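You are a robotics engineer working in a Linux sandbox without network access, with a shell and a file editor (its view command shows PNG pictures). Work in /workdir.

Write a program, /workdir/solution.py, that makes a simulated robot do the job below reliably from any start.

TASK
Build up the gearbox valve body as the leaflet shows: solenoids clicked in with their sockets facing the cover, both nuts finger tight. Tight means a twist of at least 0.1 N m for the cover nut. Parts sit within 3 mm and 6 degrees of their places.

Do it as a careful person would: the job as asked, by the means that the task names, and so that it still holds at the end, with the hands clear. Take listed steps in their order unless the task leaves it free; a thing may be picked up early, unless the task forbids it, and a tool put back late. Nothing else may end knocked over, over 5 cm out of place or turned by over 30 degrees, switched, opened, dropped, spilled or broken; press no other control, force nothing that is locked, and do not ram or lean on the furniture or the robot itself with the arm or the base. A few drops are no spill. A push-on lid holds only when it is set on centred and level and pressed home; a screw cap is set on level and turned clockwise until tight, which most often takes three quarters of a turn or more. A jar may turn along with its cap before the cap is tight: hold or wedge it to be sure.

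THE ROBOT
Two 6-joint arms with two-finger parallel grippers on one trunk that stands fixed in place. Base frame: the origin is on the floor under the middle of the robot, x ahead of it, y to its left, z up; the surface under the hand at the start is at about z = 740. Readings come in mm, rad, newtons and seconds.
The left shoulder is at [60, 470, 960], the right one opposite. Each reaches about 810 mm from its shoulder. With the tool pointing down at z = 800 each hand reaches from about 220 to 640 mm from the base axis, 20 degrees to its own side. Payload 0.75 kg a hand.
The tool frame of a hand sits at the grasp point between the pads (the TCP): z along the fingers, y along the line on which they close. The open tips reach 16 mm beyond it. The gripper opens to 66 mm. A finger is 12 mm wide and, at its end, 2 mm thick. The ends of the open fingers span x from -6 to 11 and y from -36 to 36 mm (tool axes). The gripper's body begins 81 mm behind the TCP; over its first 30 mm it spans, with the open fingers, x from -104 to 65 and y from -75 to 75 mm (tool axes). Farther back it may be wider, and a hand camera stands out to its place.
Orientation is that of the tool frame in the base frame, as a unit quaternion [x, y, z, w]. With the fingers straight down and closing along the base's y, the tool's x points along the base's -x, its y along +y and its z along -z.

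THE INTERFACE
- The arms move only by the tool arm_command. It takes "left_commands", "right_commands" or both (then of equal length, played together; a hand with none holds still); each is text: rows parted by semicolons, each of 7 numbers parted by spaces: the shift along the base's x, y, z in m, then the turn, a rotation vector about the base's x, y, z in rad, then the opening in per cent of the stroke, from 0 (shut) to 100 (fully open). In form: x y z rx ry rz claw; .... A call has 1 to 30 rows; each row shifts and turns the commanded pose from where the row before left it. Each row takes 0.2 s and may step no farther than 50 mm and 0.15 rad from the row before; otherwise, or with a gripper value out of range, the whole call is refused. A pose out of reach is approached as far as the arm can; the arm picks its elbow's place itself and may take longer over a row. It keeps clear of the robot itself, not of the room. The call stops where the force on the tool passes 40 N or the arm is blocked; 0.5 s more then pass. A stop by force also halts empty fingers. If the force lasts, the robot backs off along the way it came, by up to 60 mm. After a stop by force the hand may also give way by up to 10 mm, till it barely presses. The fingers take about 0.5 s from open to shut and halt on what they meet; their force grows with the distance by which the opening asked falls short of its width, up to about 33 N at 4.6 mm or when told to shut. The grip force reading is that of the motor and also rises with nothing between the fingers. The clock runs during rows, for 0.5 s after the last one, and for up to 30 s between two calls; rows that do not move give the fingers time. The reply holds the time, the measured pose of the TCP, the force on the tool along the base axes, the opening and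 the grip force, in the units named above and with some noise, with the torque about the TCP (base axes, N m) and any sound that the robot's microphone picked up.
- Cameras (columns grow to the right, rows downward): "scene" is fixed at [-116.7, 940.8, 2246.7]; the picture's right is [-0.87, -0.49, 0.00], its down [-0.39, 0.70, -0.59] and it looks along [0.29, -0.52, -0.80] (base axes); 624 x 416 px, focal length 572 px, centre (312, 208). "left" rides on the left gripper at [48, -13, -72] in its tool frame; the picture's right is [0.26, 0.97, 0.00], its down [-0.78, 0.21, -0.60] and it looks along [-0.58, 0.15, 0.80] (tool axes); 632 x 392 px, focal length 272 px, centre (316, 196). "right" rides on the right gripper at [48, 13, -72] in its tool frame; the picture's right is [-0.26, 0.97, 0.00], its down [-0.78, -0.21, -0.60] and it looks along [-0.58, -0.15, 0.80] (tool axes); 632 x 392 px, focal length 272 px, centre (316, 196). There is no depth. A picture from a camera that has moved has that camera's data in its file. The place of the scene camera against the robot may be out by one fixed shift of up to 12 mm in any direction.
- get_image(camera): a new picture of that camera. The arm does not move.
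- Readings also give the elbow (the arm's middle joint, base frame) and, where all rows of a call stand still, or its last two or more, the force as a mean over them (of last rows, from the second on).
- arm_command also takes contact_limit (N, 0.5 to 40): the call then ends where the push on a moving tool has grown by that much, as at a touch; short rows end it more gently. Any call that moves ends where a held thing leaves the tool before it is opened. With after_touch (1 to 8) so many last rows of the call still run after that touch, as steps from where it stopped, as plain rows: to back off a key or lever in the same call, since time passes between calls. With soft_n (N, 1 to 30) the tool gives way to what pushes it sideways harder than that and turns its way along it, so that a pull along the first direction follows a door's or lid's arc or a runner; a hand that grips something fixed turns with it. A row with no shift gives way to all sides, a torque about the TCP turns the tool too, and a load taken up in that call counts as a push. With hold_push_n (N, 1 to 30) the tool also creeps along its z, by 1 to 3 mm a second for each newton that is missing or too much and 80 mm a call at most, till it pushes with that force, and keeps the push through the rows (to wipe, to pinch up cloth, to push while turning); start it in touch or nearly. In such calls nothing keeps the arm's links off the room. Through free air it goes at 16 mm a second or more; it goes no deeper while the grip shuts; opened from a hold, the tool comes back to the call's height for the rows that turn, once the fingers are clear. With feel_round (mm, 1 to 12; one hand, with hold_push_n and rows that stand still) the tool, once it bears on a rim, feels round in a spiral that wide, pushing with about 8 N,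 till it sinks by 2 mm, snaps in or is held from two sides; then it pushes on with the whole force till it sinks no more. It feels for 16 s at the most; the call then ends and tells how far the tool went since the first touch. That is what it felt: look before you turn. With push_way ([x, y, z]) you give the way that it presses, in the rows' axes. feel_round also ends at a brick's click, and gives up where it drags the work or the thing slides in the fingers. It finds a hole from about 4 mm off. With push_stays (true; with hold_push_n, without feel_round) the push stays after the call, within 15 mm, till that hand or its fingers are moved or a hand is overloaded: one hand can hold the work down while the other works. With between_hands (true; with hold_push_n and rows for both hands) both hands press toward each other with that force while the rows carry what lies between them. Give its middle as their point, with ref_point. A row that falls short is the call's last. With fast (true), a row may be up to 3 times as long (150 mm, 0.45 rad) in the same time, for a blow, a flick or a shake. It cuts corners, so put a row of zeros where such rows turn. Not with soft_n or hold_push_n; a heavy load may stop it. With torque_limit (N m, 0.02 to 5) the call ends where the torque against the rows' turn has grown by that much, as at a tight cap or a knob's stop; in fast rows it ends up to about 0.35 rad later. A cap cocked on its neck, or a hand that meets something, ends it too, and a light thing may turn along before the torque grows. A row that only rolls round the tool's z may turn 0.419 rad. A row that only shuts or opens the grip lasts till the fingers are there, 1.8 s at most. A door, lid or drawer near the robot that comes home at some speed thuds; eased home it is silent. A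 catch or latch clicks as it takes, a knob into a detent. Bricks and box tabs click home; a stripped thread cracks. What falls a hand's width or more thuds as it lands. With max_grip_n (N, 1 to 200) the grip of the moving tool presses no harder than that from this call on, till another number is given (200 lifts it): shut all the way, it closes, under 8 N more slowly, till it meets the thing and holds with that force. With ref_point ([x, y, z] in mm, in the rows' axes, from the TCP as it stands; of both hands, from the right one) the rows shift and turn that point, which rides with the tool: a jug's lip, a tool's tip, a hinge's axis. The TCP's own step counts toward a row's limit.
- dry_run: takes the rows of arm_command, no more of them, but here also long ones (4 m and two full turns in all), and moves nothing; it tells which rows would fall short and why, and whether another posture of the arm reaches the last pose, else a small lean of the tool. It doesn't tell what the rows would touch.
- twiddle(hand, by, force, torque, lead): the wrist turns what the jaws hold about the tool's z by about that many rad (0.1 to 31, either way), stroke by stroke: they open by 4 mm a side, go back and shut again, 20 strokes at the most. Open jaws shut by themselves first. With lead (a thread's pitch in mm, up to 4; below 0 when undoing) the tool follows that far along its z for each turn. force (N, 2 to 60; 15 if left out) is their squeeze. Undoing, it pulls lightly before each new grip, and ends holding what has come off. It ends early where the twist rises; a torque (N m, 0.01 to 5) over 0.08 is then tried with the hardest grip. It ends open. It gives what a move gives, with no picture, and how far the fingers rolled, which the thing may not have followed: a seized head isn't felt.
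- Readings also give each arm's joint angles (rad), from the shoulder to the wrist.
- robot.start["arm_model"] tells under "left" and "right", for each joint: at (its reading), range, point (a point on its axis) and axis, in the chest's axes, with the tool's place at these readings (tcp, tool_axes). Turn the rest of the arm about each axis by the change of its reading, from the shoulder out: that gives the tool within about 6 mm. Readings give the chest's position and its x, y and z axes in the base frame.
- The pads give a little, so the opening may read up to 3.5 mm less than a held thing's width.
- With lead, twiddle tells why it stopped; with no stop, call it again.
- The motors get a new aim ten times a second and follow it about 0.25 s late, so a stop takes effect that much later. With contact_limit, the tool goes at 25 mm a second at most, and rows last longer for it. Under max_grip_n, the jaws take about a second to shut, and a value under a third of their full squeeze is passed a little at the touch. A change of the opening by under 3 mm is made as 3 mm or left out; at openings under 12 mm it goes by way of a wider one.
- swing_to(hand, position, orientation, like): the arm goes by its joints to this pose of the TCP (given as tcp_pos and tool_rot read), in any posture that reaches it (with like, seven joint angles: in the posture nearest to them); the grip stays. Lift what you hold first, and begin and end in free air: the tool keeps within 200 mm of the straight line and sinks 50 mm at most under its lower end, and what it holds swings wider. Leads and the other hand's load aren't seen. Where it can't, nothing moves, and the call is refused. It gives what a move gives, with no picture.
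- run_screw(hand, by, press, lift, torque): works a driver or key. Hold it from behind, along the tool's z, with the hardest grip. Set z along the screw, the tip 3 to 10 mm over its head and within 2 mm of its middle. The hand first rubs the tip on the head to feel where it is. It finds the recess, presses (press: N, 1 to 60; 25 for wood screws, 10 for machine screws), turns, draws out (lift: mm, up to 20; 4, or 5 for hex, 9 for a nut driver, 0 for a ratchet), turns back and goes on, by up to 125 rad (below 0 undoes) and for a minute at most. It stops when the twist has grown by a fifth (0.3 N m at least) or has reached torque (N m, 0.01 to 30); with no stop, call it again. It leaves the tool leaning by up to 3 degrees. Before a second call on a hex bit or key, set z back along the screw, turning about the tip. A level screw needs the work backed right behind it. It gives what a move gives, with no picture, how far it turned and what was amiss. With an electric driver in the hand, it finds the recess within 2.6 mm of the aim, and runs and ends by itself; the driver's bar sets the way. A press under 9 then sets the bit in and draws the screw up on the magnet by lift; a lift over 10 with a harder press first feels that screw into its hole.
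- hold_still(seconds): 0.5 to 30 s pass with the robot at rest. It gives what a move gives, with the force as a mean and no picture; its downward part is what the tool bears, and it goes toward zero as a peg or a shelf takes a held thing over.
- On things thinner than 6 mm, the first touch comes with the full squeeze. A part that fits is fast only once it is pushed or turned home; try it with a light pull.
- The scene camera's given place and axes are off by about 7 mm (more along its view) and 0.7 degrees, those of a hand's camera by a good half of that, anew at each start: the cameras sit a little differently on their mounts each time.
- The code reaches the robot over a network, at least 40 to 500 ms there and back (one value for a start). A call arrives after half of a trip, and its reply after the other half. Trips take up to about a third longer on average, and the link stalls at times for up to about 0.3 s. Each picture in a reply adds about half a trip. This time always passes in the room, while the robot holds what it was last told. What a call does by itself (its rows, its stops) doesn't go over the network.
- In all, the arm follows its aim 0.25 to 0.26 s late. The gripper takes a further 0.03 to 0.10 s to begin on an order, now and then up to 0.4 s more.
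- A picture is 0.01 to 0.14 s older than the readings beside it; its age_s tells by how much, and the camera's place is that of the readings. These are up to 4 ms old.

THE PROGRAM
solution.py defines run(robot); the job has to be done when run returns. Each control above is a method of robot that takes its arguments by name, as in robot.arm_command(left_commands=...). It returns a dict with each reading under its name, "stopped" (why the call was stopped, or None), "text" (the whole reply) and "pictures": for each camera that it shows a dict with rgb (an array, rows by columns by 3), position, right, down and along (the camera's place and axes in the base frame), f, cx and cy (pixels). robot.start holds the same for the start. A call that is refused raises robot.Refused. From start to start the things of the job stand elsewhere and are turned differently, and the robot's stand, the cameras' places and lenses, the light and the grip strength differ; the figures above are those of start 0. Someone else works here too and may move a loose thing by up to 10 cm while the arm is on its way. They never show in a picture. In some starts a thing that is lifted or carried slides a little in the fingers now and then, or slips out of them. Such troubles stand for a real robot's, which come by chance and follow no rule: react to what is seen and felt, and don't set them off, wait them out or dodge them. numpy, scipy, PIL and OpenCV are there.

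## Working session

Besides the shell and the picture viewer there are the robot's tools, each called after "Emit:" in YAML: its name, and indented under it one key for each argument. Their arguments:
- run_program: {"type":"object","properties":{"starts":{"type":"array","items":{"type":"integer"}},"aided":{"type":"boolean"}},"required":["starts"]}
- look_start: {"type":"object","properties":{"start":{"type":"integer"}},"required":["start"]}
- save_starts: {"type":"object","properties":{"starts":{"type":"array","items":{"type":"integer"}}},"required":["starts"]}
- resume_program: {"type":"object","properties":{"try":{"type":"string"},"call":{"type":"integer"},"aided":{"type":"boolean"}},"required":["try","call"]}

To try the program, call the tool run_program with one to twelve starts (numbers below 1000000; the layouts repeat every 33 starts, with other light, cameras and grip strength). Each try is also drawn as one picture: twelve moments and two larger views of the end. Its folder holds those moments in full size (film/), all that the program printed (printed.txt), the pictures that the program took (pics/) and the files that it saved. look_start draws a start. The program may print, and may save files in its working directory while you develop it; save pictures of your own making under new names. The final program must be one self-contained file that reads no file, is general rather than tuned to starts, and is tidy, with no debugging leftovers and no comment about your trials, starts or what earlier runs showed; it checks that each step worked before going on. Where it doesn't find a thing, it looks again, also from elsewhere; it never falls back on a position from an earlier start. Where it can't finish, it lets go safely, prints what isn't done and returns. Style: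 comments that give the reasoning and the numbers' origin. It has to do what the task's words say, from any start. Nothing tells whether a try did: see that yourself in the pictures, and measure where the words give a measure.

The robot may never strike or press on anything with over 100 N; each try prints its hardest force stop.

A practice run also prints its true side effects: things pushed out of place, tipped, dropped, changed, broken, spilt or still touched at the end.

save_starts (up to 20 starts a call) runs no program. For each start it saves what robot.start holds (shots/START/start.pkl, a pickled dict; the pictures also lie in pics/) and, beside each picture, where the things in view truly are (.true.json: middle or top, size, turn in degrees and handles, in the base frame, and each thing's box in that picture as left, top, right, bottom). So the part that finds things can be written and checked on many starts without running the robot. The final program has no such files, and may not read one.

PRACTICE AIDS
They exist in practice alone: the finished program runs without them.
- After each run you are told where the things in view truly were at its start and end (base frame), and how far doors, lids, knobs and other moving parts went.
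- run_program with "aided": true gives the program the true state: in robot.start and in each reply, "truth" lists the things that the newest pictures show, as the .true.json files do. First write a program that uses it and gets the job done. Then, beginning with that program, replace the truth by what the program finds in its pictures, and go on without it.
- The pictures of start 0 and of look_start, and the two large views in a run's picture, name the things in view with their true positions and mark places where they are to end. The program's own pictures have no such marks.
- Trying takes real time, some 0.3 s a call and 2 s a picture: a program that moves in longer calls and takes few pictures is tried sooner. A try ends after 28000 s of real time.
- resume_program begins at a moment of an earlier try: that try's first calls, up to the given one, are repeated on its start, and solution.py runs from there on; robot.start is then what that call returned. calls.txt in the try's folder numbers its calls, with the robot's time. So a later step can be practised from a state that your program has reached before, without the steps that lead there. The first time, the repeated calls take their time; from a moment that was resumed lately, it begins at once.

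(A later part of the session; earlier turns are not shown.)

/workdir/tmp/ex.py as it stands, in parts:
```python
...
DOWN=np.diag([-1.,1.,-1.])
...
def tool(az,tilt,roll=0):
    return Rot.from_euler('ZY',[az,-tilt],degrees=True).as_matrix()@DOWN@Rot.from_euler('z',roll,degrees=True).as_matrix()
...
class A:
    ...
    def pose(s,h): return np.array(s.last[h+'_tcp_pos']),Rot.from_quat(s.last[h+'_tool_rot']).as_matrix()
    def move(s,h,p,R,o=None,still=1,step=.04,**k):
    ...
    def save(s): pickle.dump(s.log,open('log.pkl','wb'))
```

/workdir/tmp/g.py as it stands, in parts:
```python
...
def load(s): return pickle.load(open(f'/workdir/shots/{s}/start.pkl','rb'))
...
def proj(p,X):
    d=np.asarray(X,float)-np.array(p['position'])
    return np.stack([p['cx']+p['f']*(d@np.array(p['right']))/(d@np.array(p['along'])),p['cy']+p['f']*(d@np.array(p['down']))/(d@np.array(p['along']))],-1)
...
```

Emit:
run_program:
  starts: [0]
  aided: true

```text
start 0: the program ran to its end; ended at 64 s after 56 calls; force stops 0; side effects: none; picture: runs/005_start0/film.png
truly, at the start (base frame, mm): accumulator piston middle [607.0, -87.0, 752.0], turned -97.0 degrees; coil spring middle [381.0, -180.0, 762.0], turned -59.0 degrees; accumulator piston middle [589.0, -137.0, 752.0], turned -99.0 degrees; coil spring middle [408.0, -223.0, 762.0], turned -59.0 degrees; accumulator piston middle [580.0, -229.0, 752.0], turned -61.0 degrees; coil spring middle [355.0, -137.0, 762.0], turned -59.0 degrees; oil screen middle [305.0, -151.0, 766.0], turned -59.0 degrees; oil screen middle [326.0, -185.0, 766.0], turned -59.0 degrees; feed pipe middle [361.0, -242.0, 772.0], turned -59.0 degrees; accumulator cover middle [609.0, 335.0, 755.0], turned -104.0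 degrees; shift solenoid middle [415.0, 468.0, 781.0], turned -59.0 degrees; shift solenoid middle [442.0, 425.0, 781.0], turned -59.0 degrees; shift solenoid middle [468.0, 383.0, 781.0], turned -59.0 degrees; shift solenoid middle [361.0, 435.0, 781.0], turned -59.0 degrees; shift solenoid middle [387.0, 392.0, 781.0], turned -59.0 degrees; shift solenoid middle [413.0, 349.0, 781.0], turned -59.0 degrees
truly, at the end (base frame, mm): accumulator piston middle [607.0, -87.0, 752.0], turned -97.0 degrees; coil spring middle [381.0, -180.0, 762.0], turned -59.0 degrees; accumulator piston middle [589.0, -137.0, 752.0], turned -99.0 degrees; coil spring middle [408.0, -223.0, 762.0], turned -59.0 degrees; accumulator piston middle [580.0, -229.0, 752.0], turned -61.0 degrees; coil spring middle [355.0, -137.0, 762.0], turned -59.0 degrees; oil screen middle [305.0, -151.0, 766.0], turned -59.0 degrees; oil screen middle [326.0, -185.0, 766.0], turned -59.0 degrees; feed pipe middle [361.0, -242.0, 772.0], turned -59.0 degrees; accumulator cover middle [609.0, 335.0, 755.0], turned -104.0 degrees; shift solenoid middle [415.0, 468.0, 781.0], turned -59.0 degrees; shift solenoid middle [442.0, 425.0, 781.0], turned -59.0 degrees; shift solenoid middle [468.0, 383.0, 781.0], turned -59.0 degrees; shift solenoid middle [361.0, 435.0, 781.0], turned -59.0 degrees; shift solenoid middle [387.0, 392.0, 781.0], turned -59.0 degrees; shift solenoid middle [413.0, 349.0, 781.0], turned -59.0 degrees
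 0.2, 1.6]
pic 6 b
dist 190.0
move left [448.2  72.6 892.9] err [ -2.6   1.  -15.1] [ 1.69  0.85 -0.1 ] None 23.0 [4.5, -3.7, -1.0]
pic 7 b
dist 200.0
move left [408.4 170.8 846.4] err [-0.  -3.1  8.8] [-0.22 -0.73 -0.43] None 25.1 [3.3, -1.8, -1.9]
pic 8 b
dist 220.0
move left [417.  410.2 943. ] err [  -8.9 -185.3  -70.7] [-18.4 -39.1 -22.1] None 26.3 [0.5, 0.5, -2.4]
pic 9 b
dist 190.0
move left [349.3 423.4 882.8] err [ 13.5 -33.3   7.8] [-0.83 -1.47 -4.41] None 28.7 [2.9, -1.4, -2.8]
pic 10 b
dist 190.0
move left [378.7 406.8 898.4] err [-3.3  3.   0.8] [-0.8   0.43  0.45] None 31.6 [-3.2, 0.5, -0.2]
pic 11 b
dist 200.0
move left [565.  348.6 874.8] err [-0.2  1.  -2.4] [1.24 0.56 0.08] None 34.6 [-4.5, 1.6, 0.6]
pic 12 b
move left [ 330  350 1000] err [ 6.4 -2.7  0.4] [ 0.46 -0.11 -0.23] None 36.9 [3.7, -1.5, 0.7]
move right [ 500 -250  950] err [-2.9 -2.6  0.4] [ 0.36 -0.05  0.24] None 39.2 [-0.9, 0.6, 0.7]
dist 155.0
move right [ 739.8 -140.6  952.8] err [ -1.1   3.2 -10.5] [-0.02  0.55  0.31] None 41.4 [-9.6, -4.3, -0.4]
pic 13 leaf
dist 215.0
move right [700.5 -72.6 959.1] err [  0.5   0.4 -19.5] [-1.    1.    0.46] None 42.7 [2.2, 1.1, -2.0]
pic 14 leaf
dist 175.0
move right [696.4 -53.  880.8] err [ 2.  -2.8 24.6] [ 0.94 -1.08 -0.49] None 44.1 [-0.7, -0.9, 1.1]
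pic 15 leaf
dist 140.0
move right [682.1 -81.4 807.4] err [-1.3  1.2  1.4] [ 0.27 -0.42  0.36] None 45.6 [1.7, 1.1, 1.6]
pic 16 leaf
move right [ 500 -250  950] err [ 1.7  2.3 -6.6] [-0.39  0.65 -0.28] None 48.3 [5.4, 2.6, -1.4]
dist 190.0
move right [ 368.7 -181.2  883.7] err [-2.5 -6.6  8.1] [ 0.4 -0.7 -0.1] None 50.1 [-3.0, -2.2, -1.2]
pic 17 b
dist 160.0
move right [ 327.8 -222.2  840.3] err [3.  4.3 5.2] [ 0.23 -0.3   0.12] None 52.4 [2.0, 0.4, 1.7]
pic 18 b
dist 160.0
move right [ 347.  -218.6  847.9] err [-13.5  -4.6 -10.9] [ -6.77 -18.54  25.88] None 54.2 [-0.4, -0.3, -1.3]
pic 19 b
dist 150.0
move right [ 568.4 -202.2  824.8] err [-221.1  -18.    16.1] [ 16.15  -1.32 -10.51] None 55.3 [-3.2, -1.1, 0.7]
pic 20 b
dist 150.0
move right [ 541.9 -216.5  811.1] err [-1.5  0.2 -3.7] [-0.19  0.95  0.09] None 57.6 [-3.2, -1.9, 2.3]
pic 21 b
dist 190.0
move right [451.1  -4.8 892.9] err [  65.2 -159.9  -78. ] [  8.54 -10.41 -15.69] None 58.8 [-0.5, 0.0, -3.4]
pic 22 b
dist 190.0
move right [430.5 -29.6 869.9] err [ 0.7  0.2 -2.6] [-0.37  0.15 -0.4 ] None 60.7 [0.5, -0.2, -3.7]
pic 23 b
move right [ 330 -350 1000] err [ 4.7  6.3 15.2] [-0.57 -1.26  0.23] None 63.6 [0.0, 0.0, -2.2]
pic 24
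```

```bash
cd /workdir; head -22 runs/005_start0/printed.txt; cat > tmp/v.py <<'E'
import sys,pickle,cv2,numpy as np
def logs(run): return pickle.load(open(f'/workdir/runs/{run}/log.pkl','rb'))
def img(e): return e[2]['pictures'][e[0]]['rgb']
def grid(ims,cols,out,scale=1):
    h=max(i.shape[0] for i in ims); w=max(i.shape[1] for i in ims)
    rows=(len(ims)+cols-1)//cols
    M=np.zeros((rows*h,cols*w,3),np.uint8)
    for k,i in enumerate(ims):
        M[(k//cols)*h:(k//cols)*h+i.shape[0],(k%cols)*w:(k%cols)*w+i.shape[1]]=i
    if scale!=1: M=cv2.resize(M,None,fx=scale,fy=scale,interpolation=cv2.INTER_CUBIC if scale>1 else cv2.INTER_AREA)
    cv2.imwrite(out,M[...,::-1])
E
python3 - <<'E'
import sys; sys.path.insert(0,'tmp')
from v import *
L=logs('005_start0')
grid([img(L[i])[::-1,::-1] for i in (0,1,2,13,14,15)],2,'tmp/a.png',1.5)
print(L[5][2].keys()); print([ (t['name']) for t in L[5][2]['truth']] if isinstance(L[5][2]['truth'],list) else L[5][2]['truth'])
print(L[9][3]['text'][:1500])
E
```

```text
move right [ 330 -350 1000] err [0.6 0.  0.7] [0.   0.69 0.  ] None 2.0 [3.8, 2.4, 1.3]
move left [500 250 950] err [-0.1  0.2  5.8] [-0.51 -0.28 -0.29] None 4.4 [-1.0, -0.4, 1.9]
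dist 140.0
move left [746.3 206.4 877.1] err [-1.8  0.  -9. ] [ 0.47  0.94 -0.32] None 6.6 [-7.6, 2.6, 0.3]
pic 0 leaf
dist 145.0
move left [732.3 114.6 877.7] err [-1.2 -1.7 -2.2] [-0.28  0.13  0.03] None 8.3 [-8.6, 3.8, 1.2]
pic 1 leaf
dist 190.0
move left [731.4 124.8 956.5] err [ -0.2  -0.6 -26.6] [ 0.8   1.72 -0.29] None 9.8 [4.1, -1.6, -3.3]
pic 2 leaf
move left [500 250 950] err [ 5.9  1.8 25.4] [-0.07 -1.78  0.4 ] None 12.2 [3.6, -2.4, -1.5]
dist 260.0
move left [451.8 129.  968.4] err [-4.9  0.2  7.7] [-0.66 -0.05 -0.32] None 13.8 [-4.6, 3.5, -1.7]
pic 3 b
dist 200.0
move left [451.6 126.6 908.4] err [-0.2  0.1 -9.9] [ 0.42  1.26 -0.14] None 15.9 [4.6, -3.8, -1.2]
pic 4 b
dist 170.0
move left [493.1 171.  884.1] err [0.8 0.9 9.4] [ 0.89 -1.36 -0.45] None 18.2 [-5.7, 3.5, -1.4]
pic 5 b
dist 170.0
dict_keys(['stopped', 'text', 'taken', 'truth', 'pictures'])
['accumulator piston', 'coil spring', 'accumulator piston', 'coil spring', 'accumulator piston', 'coil spring', 'oil screen', 'oil screen', 'feed pipe', 'accumulator cover', 'shift solenoid', 'shift solenoid', 'shift solenoid', 'shift solenoid', 'shift solenoid', 'shift solenoid']
t: 26.3
left_tcp_pos: [408.1, 224.9, 872.3]
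left_tool_rot: [0.264, 0.892, -0.127, 0.343]
left_wrist_force: [0.5, 0.5, -2.4]
left_moment: [-0.13, -0.04, -0.01]
left_opening: 66.0
left_gripper_force: 0.2
left_joint angles: [0.6, 0.133, 0.0, 2.318, -0.445, -0.063, 0.48]
left_elbow: [141.2, 414.0, 1250.1]
left hand out of reach, approached as far as the arm can: row 2 (row 2: the arm can't take that pose from this posture; short by 5.0 mm and 0.017 rad)
right_tcp_pos: [330.4, -350.0, 1001.0]
right_tool_rot: [0.001, 1.0, 0.001, -0.004]
right_wrist_force: [3.0, 1.5, 0.8]
right_moment: [-0.06, 0.09, 0.01]
right_opening: 66.0
right_gripper_force: 0.0
right_joint angles: [0.415, -0.182, 0.0, 1.97, 0.005, 1.361, 0.414]
right_elbow: [64.0, -467.9, 1266.1]
left joints allow a turn about the tool's z of: [3.84, -2.618]
chest position: [0.0, -0.0, 960.0]
chest axes: [[1.0, 0.0, 0.0], [0.0, 1.0, 0.0], [0.0, 0.0, 1.0]]
```

View /workdir/tmp/a.png

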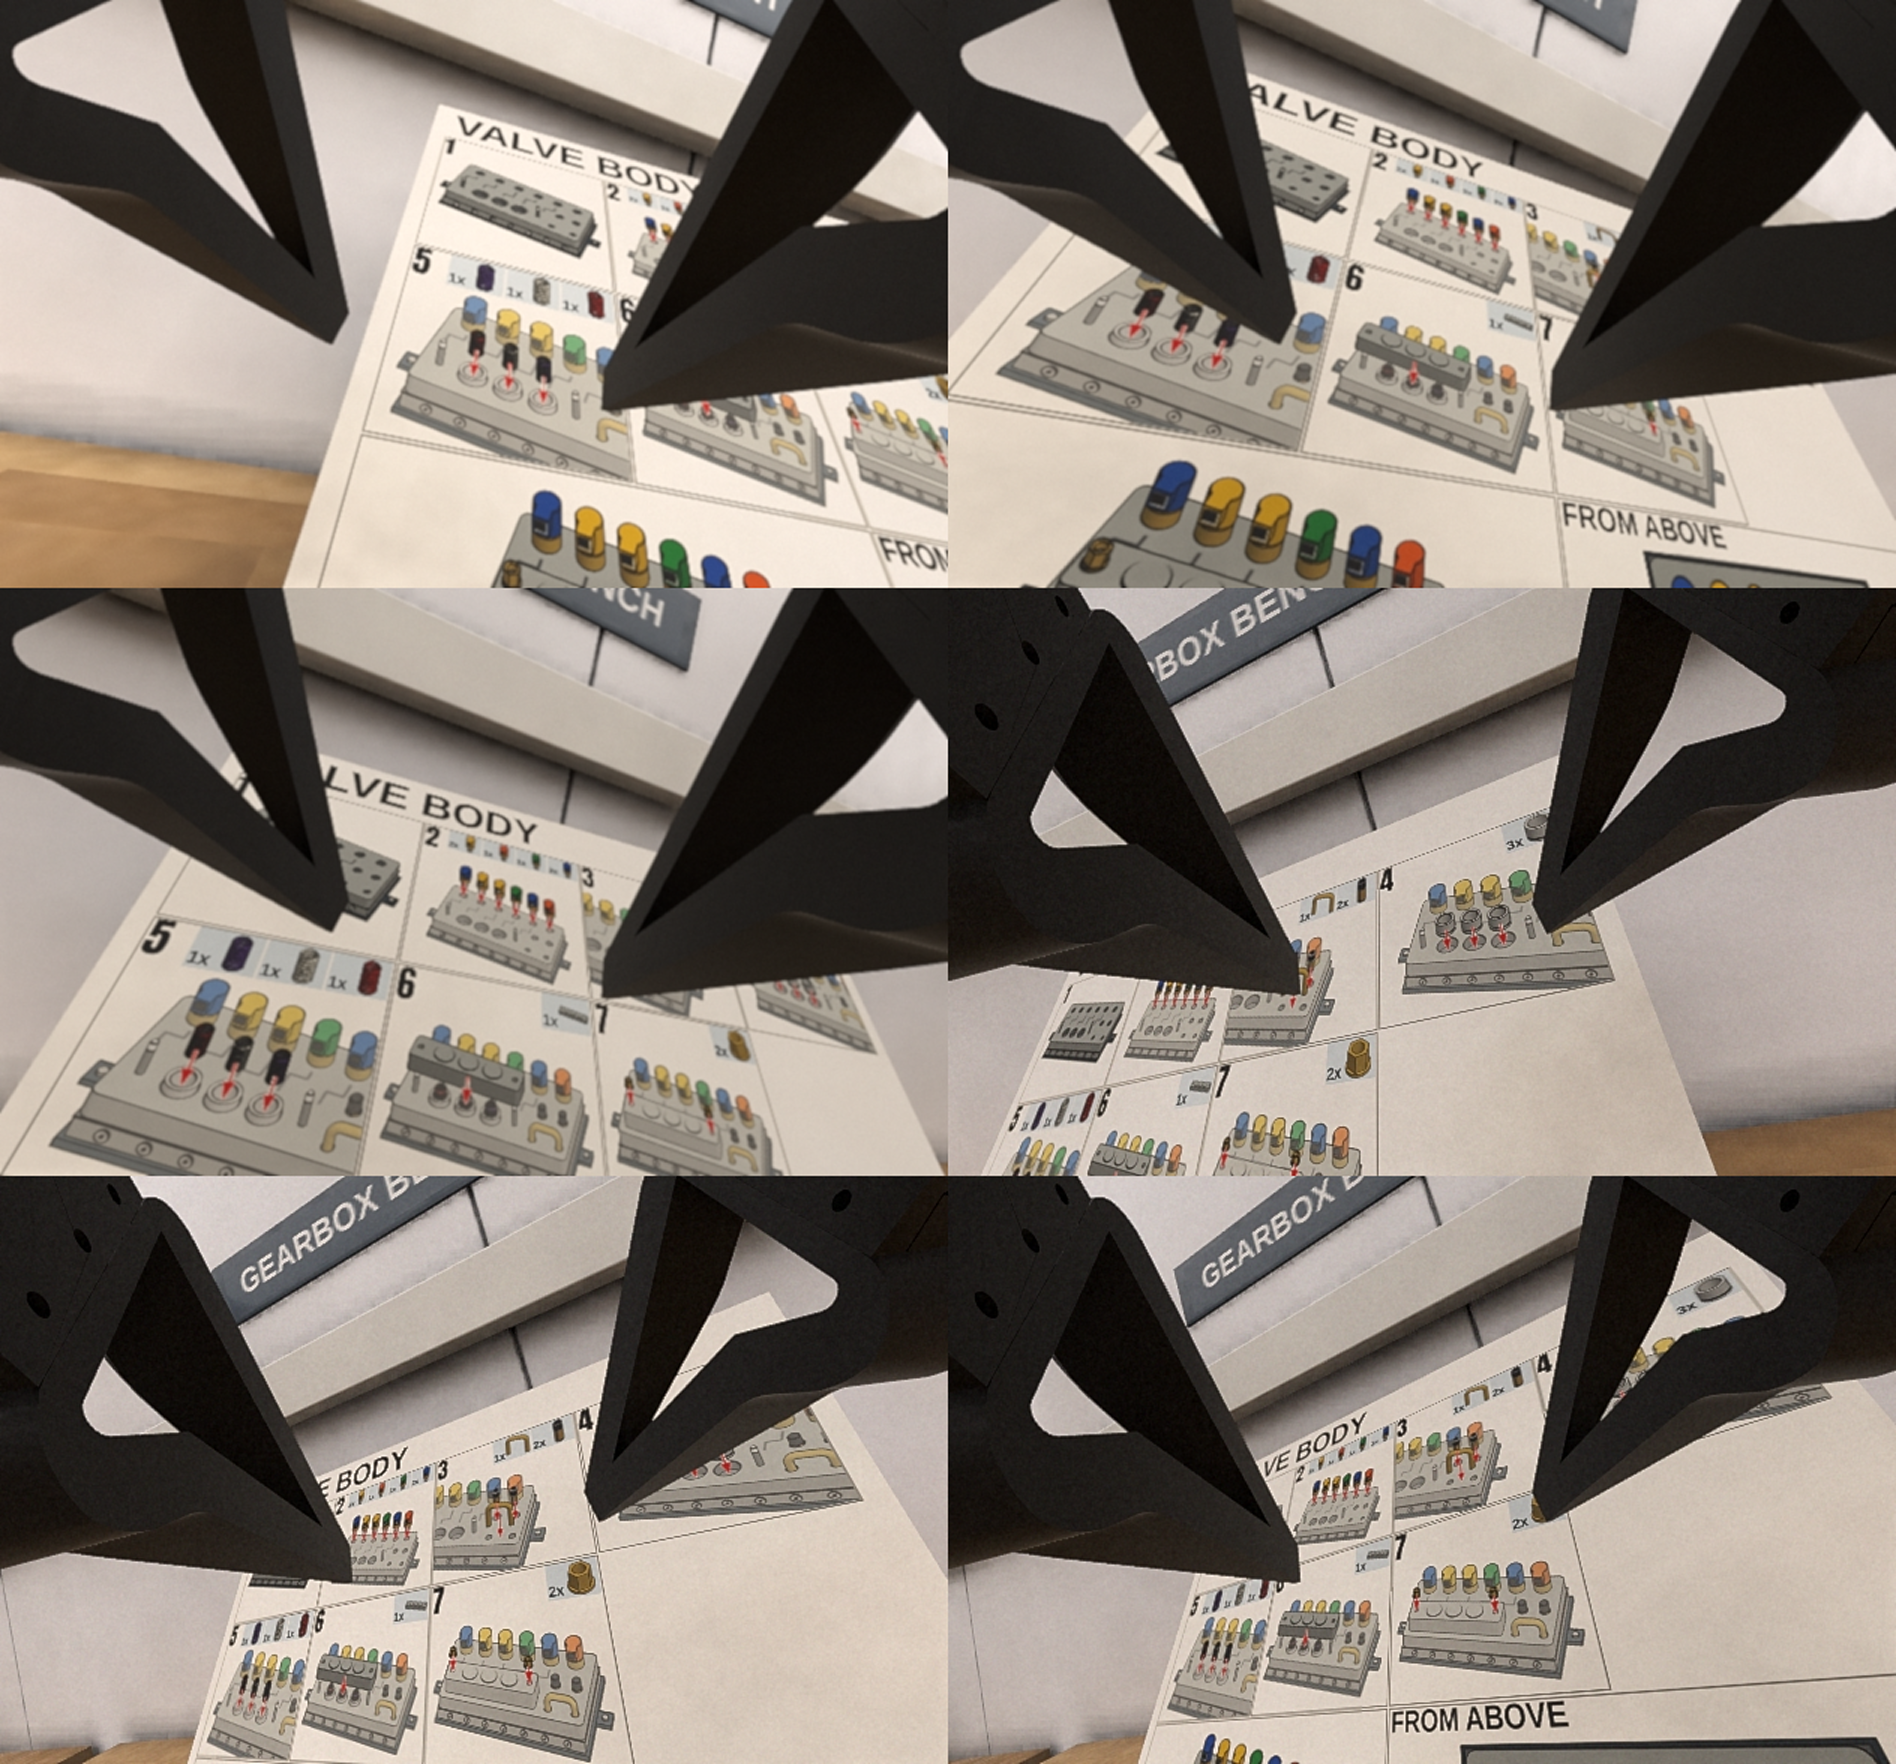

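```bash
cd /workdir; python3 - <<'E'
import sys; sys.path.insert(0,'tmp')
from v import *
L=logs('005_start0')
def c(i,x,y,w=130,h=90):
    im=img(L[i])[::-1,::-1][y:y+h,x:x+w].astype(float)/255
    return cv2.resize((im**0.5*255).astype(np.uint8),None,fx=5,fy=5,interpolation=cv2.INTER_CUBIC)
grid([c(0,280,200),c(1,85,165),c(2,95,275),c(2,255,280)],2,'tmp/a.png')
grid([img(L[i])[::-1,::-1] for i in (3,5,8,10,11,12,17,18,21)],3,'tmp/b.png')
E
```

```text
(no output)
```

View /workdir/tmp/a.png

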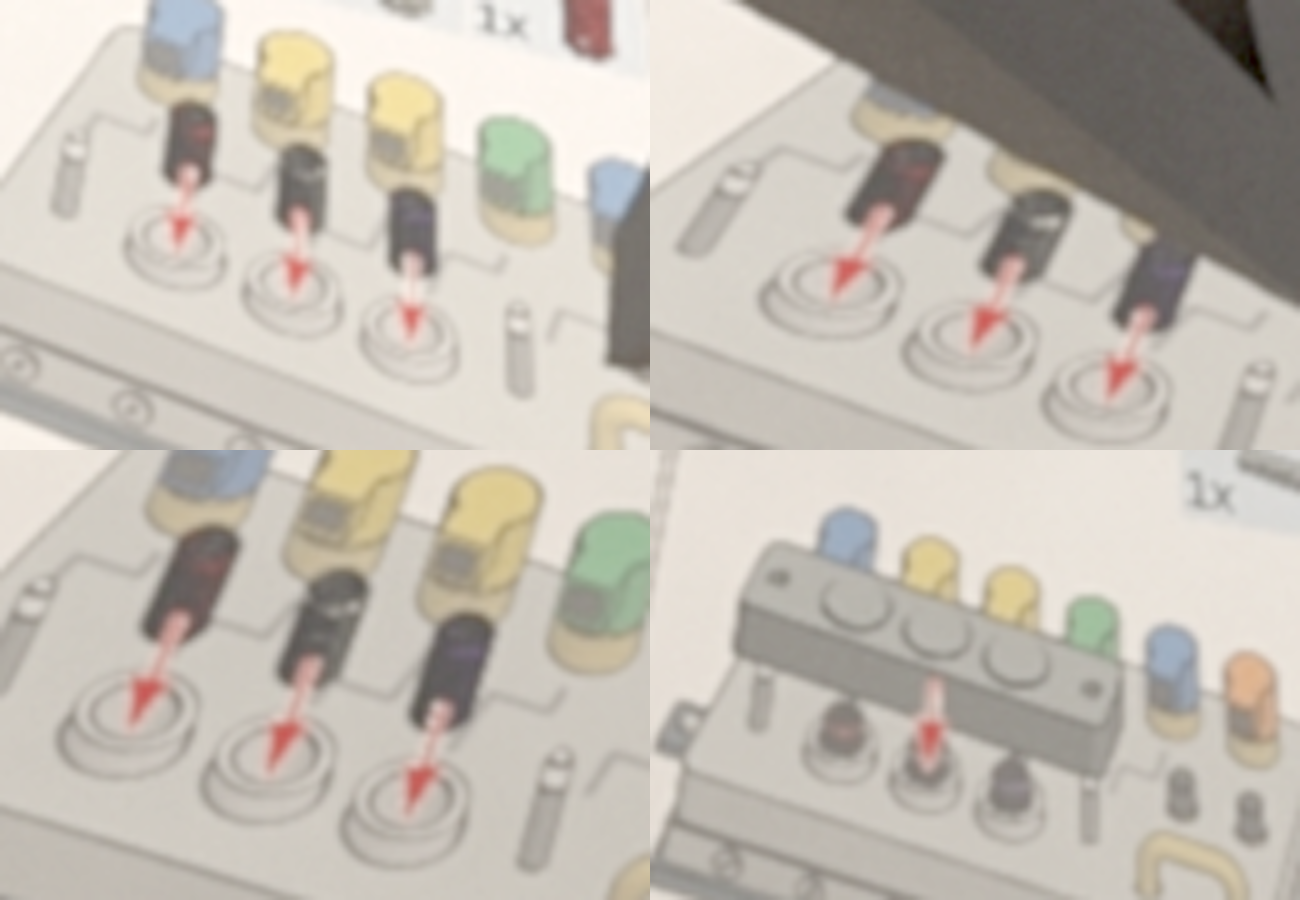

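View /workdir/tmp/b.png

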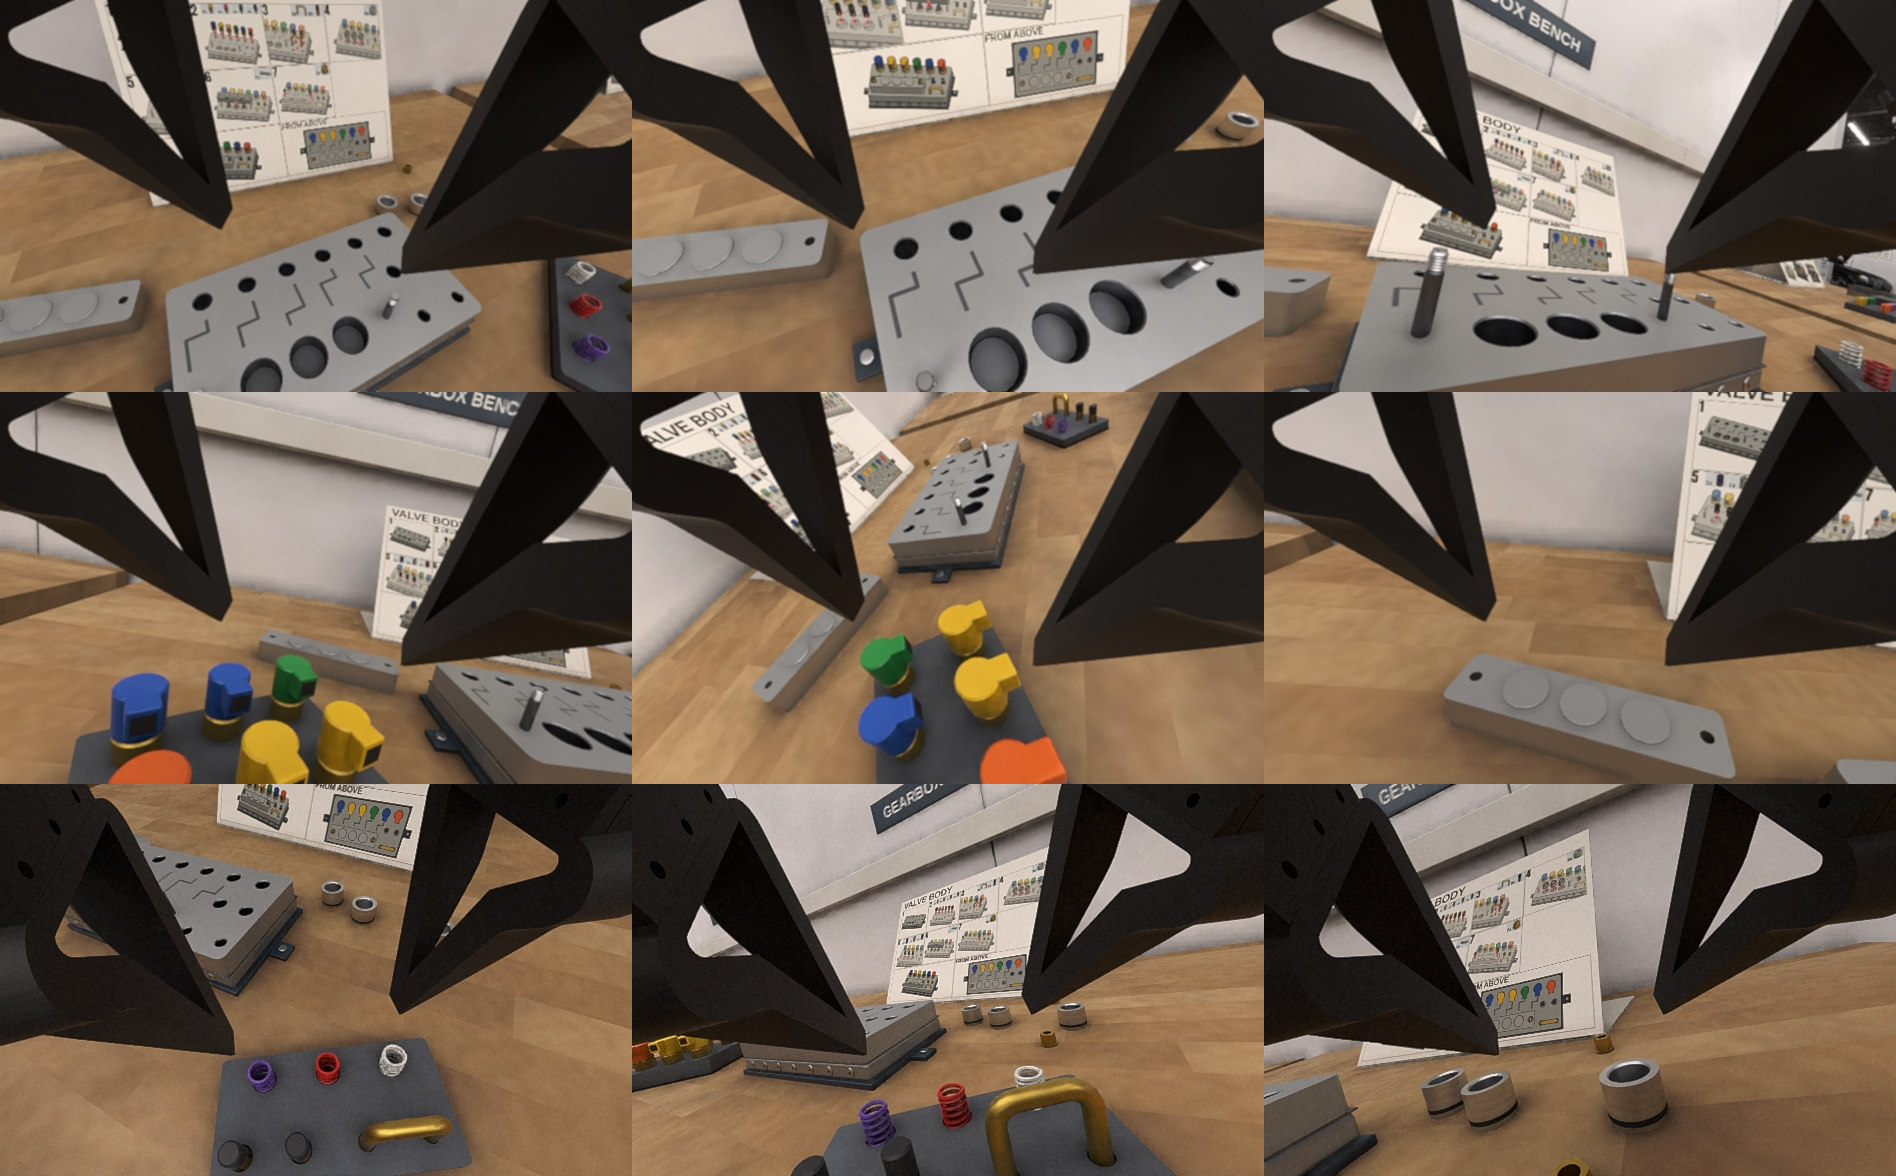

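```bash
cd /workdir; python3 - <<'E'
import sys; sys.path.insert(0,'tmp')
from v import *; from g import *
L=logs('005_start0')
# rectify on z=790 plane
def rect(p,z,x0,x1,y0,y1,s):
    xs=np.arange(x1,x0,-1/s); ys=np.arange(y1,y0,-1/s)
    X,Y=np.meshgrid(xs,ys,indexing='ij')
    uv=proj(p,np.stack([X,Y,np.full_like(X,z)],-1)).astype(np.float32)
    return cv2.remap(p['rgb'],uv[...,0],uv[...,1],cv2.INTER_CUBIC)
ims=[rect(L[i][2]['pictures'][L[i][0]],790,380,580,-70,290,2.5) for i in (3,4,6,7,23,24)]
grid(ims,2,'tmp/a.png')
E
```

```text
(no output)
```

View /workdir/tmp/a.png

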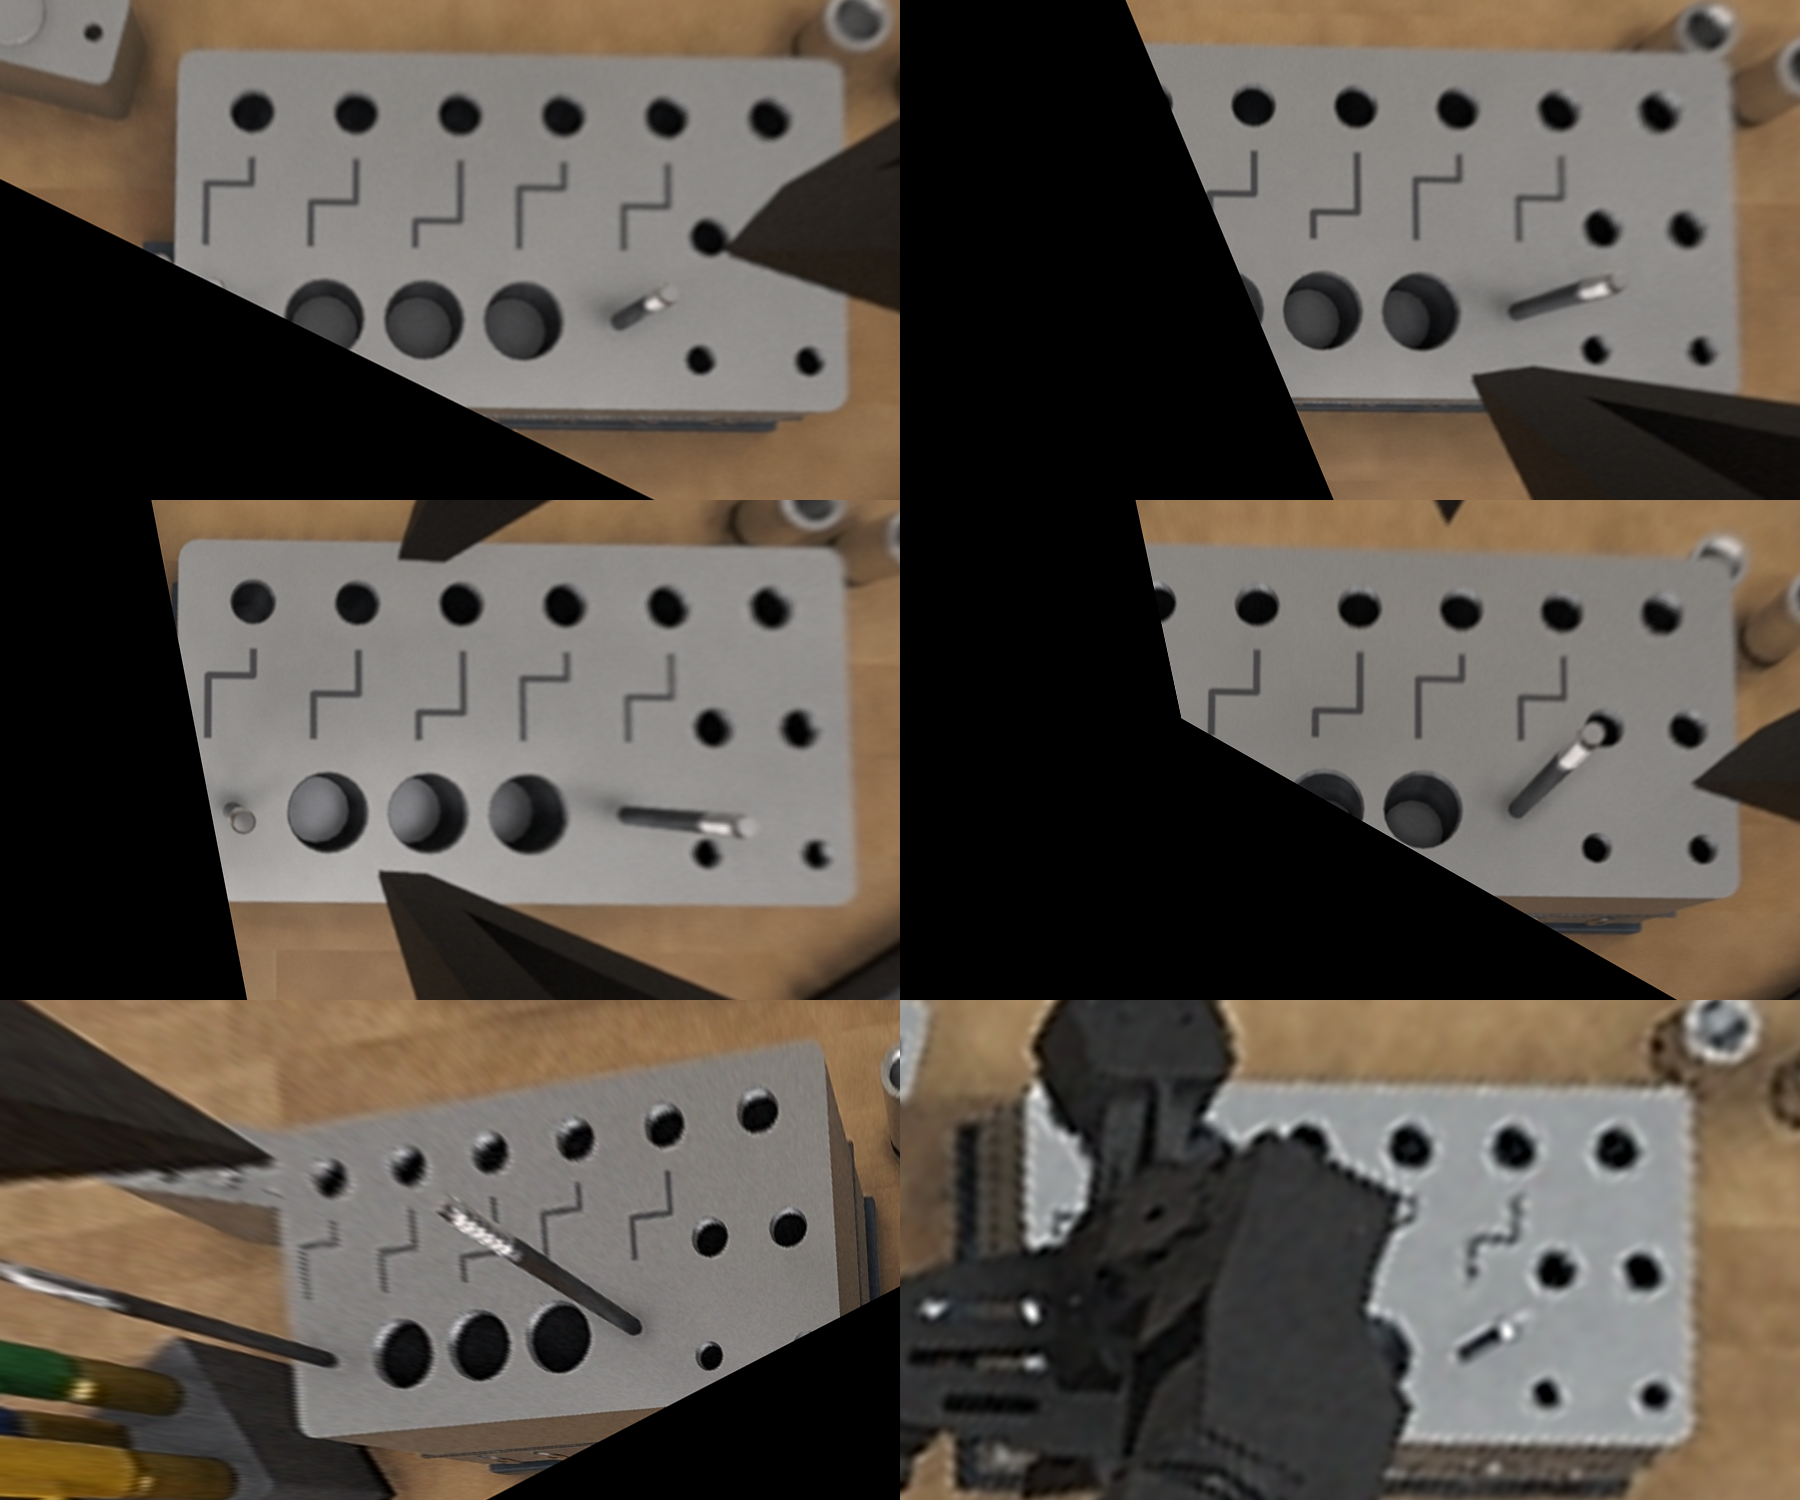

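```bash
cd /workdir; cat > tmp/ba.py <<'E'
import sys; sys.path.insert(0,'/workdir/tmp')
from v import *; from g import *
from scipy.spatial.transform import Rotation as Rot
from scipy.optimize import least_squares
from scipy.ndimage import map_coordinates, gaussian_filter1d
np.set_printoptions(suppress=True,linewidth=200,precision=2)
# body frame: x away from robot, y left
names='hx hy sy0 sp sx sr by0 bp bx br cy0 cp cx cr py0 pp px pr goff gt gm0 gm1 gm2 gb gy'.split()
th0=dict(hx=72.5,hy=136,sy0=105,sp=42,sx=47.5,sr=8.5,by0=75,bp=40,bx=-36,br=15.7,cy0=-80,cp=34,cx=0,cr=7.5,py0=-77,pp=44,px=-50,pr=5.7,goff=18,gt=28,gm0=18,gm1=11,gm2=4,gb=-6,gy=105)
def model(t):
    P=[];N=[];K=[]
    def circ(x,y,r,n):
        a=np.arange(n)*2*np.pi/n; d=np.stack([np.cos(a),np.sin(a),0*a],1)
        P.append(d*r+[x,y,0]);N.append(d);K.append(np.ones(n))
    def line(a,b,n,k):
        a=np.array([*a,0.]);b=np.array([*b,0.]);s=(np.arange(n)+.5)/n
        P.append(a+np.outer(s,b-a)); d=(b-a)/np.linalg.norm(b-a); N.append(np.tile([-d[1],d[0],0],(n,1)));K.append(np.full(n,k))
    for i in range(6): circ(t['sx'],t['sy0']-i*t['sp'],t['sr'],16)
    for i in range(3): circ(t['bx'],t['by0']-i*t['bp'],t['br'],24)
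    for i in range(2): circ(t['cx'],t['cy0']-i*t['cp'],t['cr'],16); circ(t['px'],t['py0']-i*t['pp'],t['pr'],12)
    hx,hy=t['hx'],t['hy']
    line((hx,-hy+12),(hx,hy-12),40,2);line((-hx,hy-12),(-hx,-hy+12),40,2);line((hx-12,hy),(-hx+12,hy),20,2);line((-hx+12,-hy),(hx-12,-hy),20,2)
    for i in range(5):
        y=t['gy']-i*t['sp']; m=t['gm%d'%(i%3)]
        line((t['gt']-2,y),(m+3,y),[2,4,6][i%3],0); line((m,y+3),(m,y+t['goff']-3),5,0); line((m-3,y+t['goff']),(t['gb']+2,y+t['goff']),[6,4,2][i%3],0)
    return np.vstack(P),np.vstack(N),np.concatenate(K)
def pr(R,p,f,X,k1=0,c=(316,196)):
    d=(X-p)@R; q=d[:,:2]/d[:,2:]; q=q*(1+k1*(q**2).sum(1,keepdims=True)); return q*f+c
def measure(im,R,p,f,M,rng,k1=0,c=(316,196)):
    P,N,K=M
    uv=pr(R,p,f,P,k1,c); T=np.cross(N,[0,0,1]); t=pr(R,p,f,P+T*.1,k1,c)-uv; t/=np.linalg.norm(t,axis=1,keepdims=True)
    n=np.stack([-t[:,1],t[:,0]],1); nn=pr(R,p,f,P+N,k1,c)-uv; sc=(nn*n).sum(1); n*=np.sign(sc)[:,None]; sc=abs(sc)
    s=np.arange(-rng-4,rng+4.01,.5)
    B=im[...,2].astype(np.float32)
    pts=uv[:,None]+n[:,None]*s[None,:,None]
    prof=np.mean([map_coordinates(B,[(pts+t[:,None]*o)[...,1]-.5,(pts+t[:,None]*o)[...,0]-.5],order=1,cval=np.nan) for o in (-1,0,1)],0)
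    g=gaussian_filter1d(prof,1.5,axis=1,order=1)*2
    h=np.array([gaussian_filter1d(prof[i],max(2,sc[i]*2.2),order=2)*max(2,sc[i]*2.2)**2 for i in range(len(P))])
    resp=np.where(K[:,None]==0,h,g); resp=np.nan_to_num(resp); resp[:,abs(s)>rng]=0
    j=resp.argmax(1); i=np.arange(len(P)); j=np.clip(j,1,len(s)-2)
    a,b,cc=resp[i,j-1],resp[i,j],resp[i,j+1]
    off=s[j]+.5*np.clip(.5*(a-cc)/(a-2*b+cc-1e-9),-1,1)
    br=prof[i,np.clip(j+7,0,len(s)-1)]
    ok=(b>7)&(br>95)&(abs(off)<rng-.5)&(sc>.6)
    return uv+n*off[:,None],n,ok
def upd(R,p,x): return Rot.from_rotvec(x[:3]).as_matrix()@R,p+x[3:]
def fit(im,R,p,f,M,rs=(14,10,6,4,3),k1=0):
    for rng in rs:
        q,n,ok=measure(im,R,p,f,M,rng,k1)
        def res(x):
            R1,p1=upd(R,p,x); return ((pr(R1,p1,f,M[0][ok],k1)-q[ok])*n[ok]).sum(1)
        x=least_squares(res,np.zeros(6),loss='cauchy',f_scale=rng/6,x_scale=[.01]*3+[1]*3).x; R,p=upd(R,p,x)
    r=res(np.zeros(6))
    return R,p,q,n,ok,r
def camof(pic): return np.stack([pic['right'],pic['down'],pic['along']],1).astype(float),np.array(pic['position'],float)
def orth(R): return Rot.from_matrix(R).as_matrix()
def search(im,R,p,f,M):
    best=None
    for dx in range(-24,25,8):
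        for dy in range(-24,25,8):
            R1,p1,q,n,ok,r=fit(im,R,p+[dx,dy,0],f,M,(12,8,4))
            sc=(abs(r)<1).sum()
            if best is None or sc>best[0]: best=(sc,R1,p1)
    return best
if __name__=='__main__':
    L=logs('005_start0'); M=model(th0)
    Rb=Rot.from_euler('z',-.7,degrees=True).as_matrix(); pb=np.array([487,85,790.])
    V=[]
    for i in (3,4,5,6,7,8,23):
        pic=L[i][2]['pictures'][L[i][0]]; R,p=camof(pic); R=Rb.T@orth(R); p=Rb.T@(p-pb)
        sc,R1,p1=search(pic['rgb'],R,p,pic['f'],M)
        R1,p1,q,n,ok,r=fit(pic['rgb'],R1,p1,pic['f'],M,(4,3))
        print(i,sc,ok.sum(),np.median(abs(r)),p1-p,np.degrees(Rot.from_matrix(R1@R.T).as_rotvec()))
        V.append([pic,R1,p1,R,p])
    pickle.dump(V,open('/workdir/tmp/V.pkl','wb'))
E
time python3 tmp/ba.py
```

```text
3 295 344 0.20045436067103112 [-5.01  1.25  0.24] [-0.3  -0.77 -0.09]
4 221 271 0.27405401720217554 [-7.74  1.63 -0.59] [-0.61 -1.04 -0.25]
5 188 220 0.2390815883054191 [-4.78  2.91 -0.65] [-0.33 -0.7  -0.48]
6 292 352 0.35256265239810797 [-6.46  2.31 -1.54] [-0.43 -0.94 -0.28]
7 194 252 0.42277192079772175 [-8.61  1.72  0.36] [-0.77 -0.88 -0.22]
8 148 167 0.2709557374891014 [-11.86   4.17   0.62] [-1.04 -1.24 -0.73]
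23 141 192 0.4079255339564889 [-15.79  -5.42   5.3 ] [ 2.48  0.98 -3.83]
real	0m17.993s
user	0m17.950s
sys	0m0.116s
```

```bash
cd /workdir; cat tmp/ex.py > solution.py; cat >> solution.py <<'E'
def run(robot):
    a=A(robot)
    a.move('right',[330,-350,1000],DOWN)
    a.move('left',[470,110,860],tool(-30,10))
    def row(d,n=1,still=0,pic=False,w=(0,0,0),**k):
        r=' '.join('%.5f'%v for v in [*(np.array(d)/1000/n),*(np.radians(w)/n),100])
        p0,R0=a.pose('left')
        a.last=robot.arm_command(left_commands=';'.join([r]*n+['0 0 0 0 0 0 100']*still),**k)
        p1,R1=a.pose('left')
        print(d,w,n,'->',(p1-p0).round(1),np.degrees(Rot.from_matrix(R1@R0.T).as_rotvec()).round(2),p1,a.last['t'],a.last['left_wrist_force'],a.last['left_joint angles'])
        a.log.append(('row',(d,w),a.last,None))
        if pic: a.pic('left')
    for i in range(4): row([0,0,0],3,pic=i==3)
    for ax in range(3):
        for sg,n in ((1,6),(-1,8)):
            for i in range(n):
                d=[0,0,0]; d[ax]=sg*1.0
                row(d,pic=i%2==1)
    for i in range(3):
        row([0,0,30],3,pic=True); row([0,0,0],5); row([0,0,-30],3,pic=True); row([0,0,0],5)
    for ax in range(3):
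        for sg in (1,1,1,-1,-1,-1):
            w=[0,0,0]; w[ax]=sg
            row([0,0,0],w=w,pic=True)
    a.save()
E
```

```text
(no output)
```

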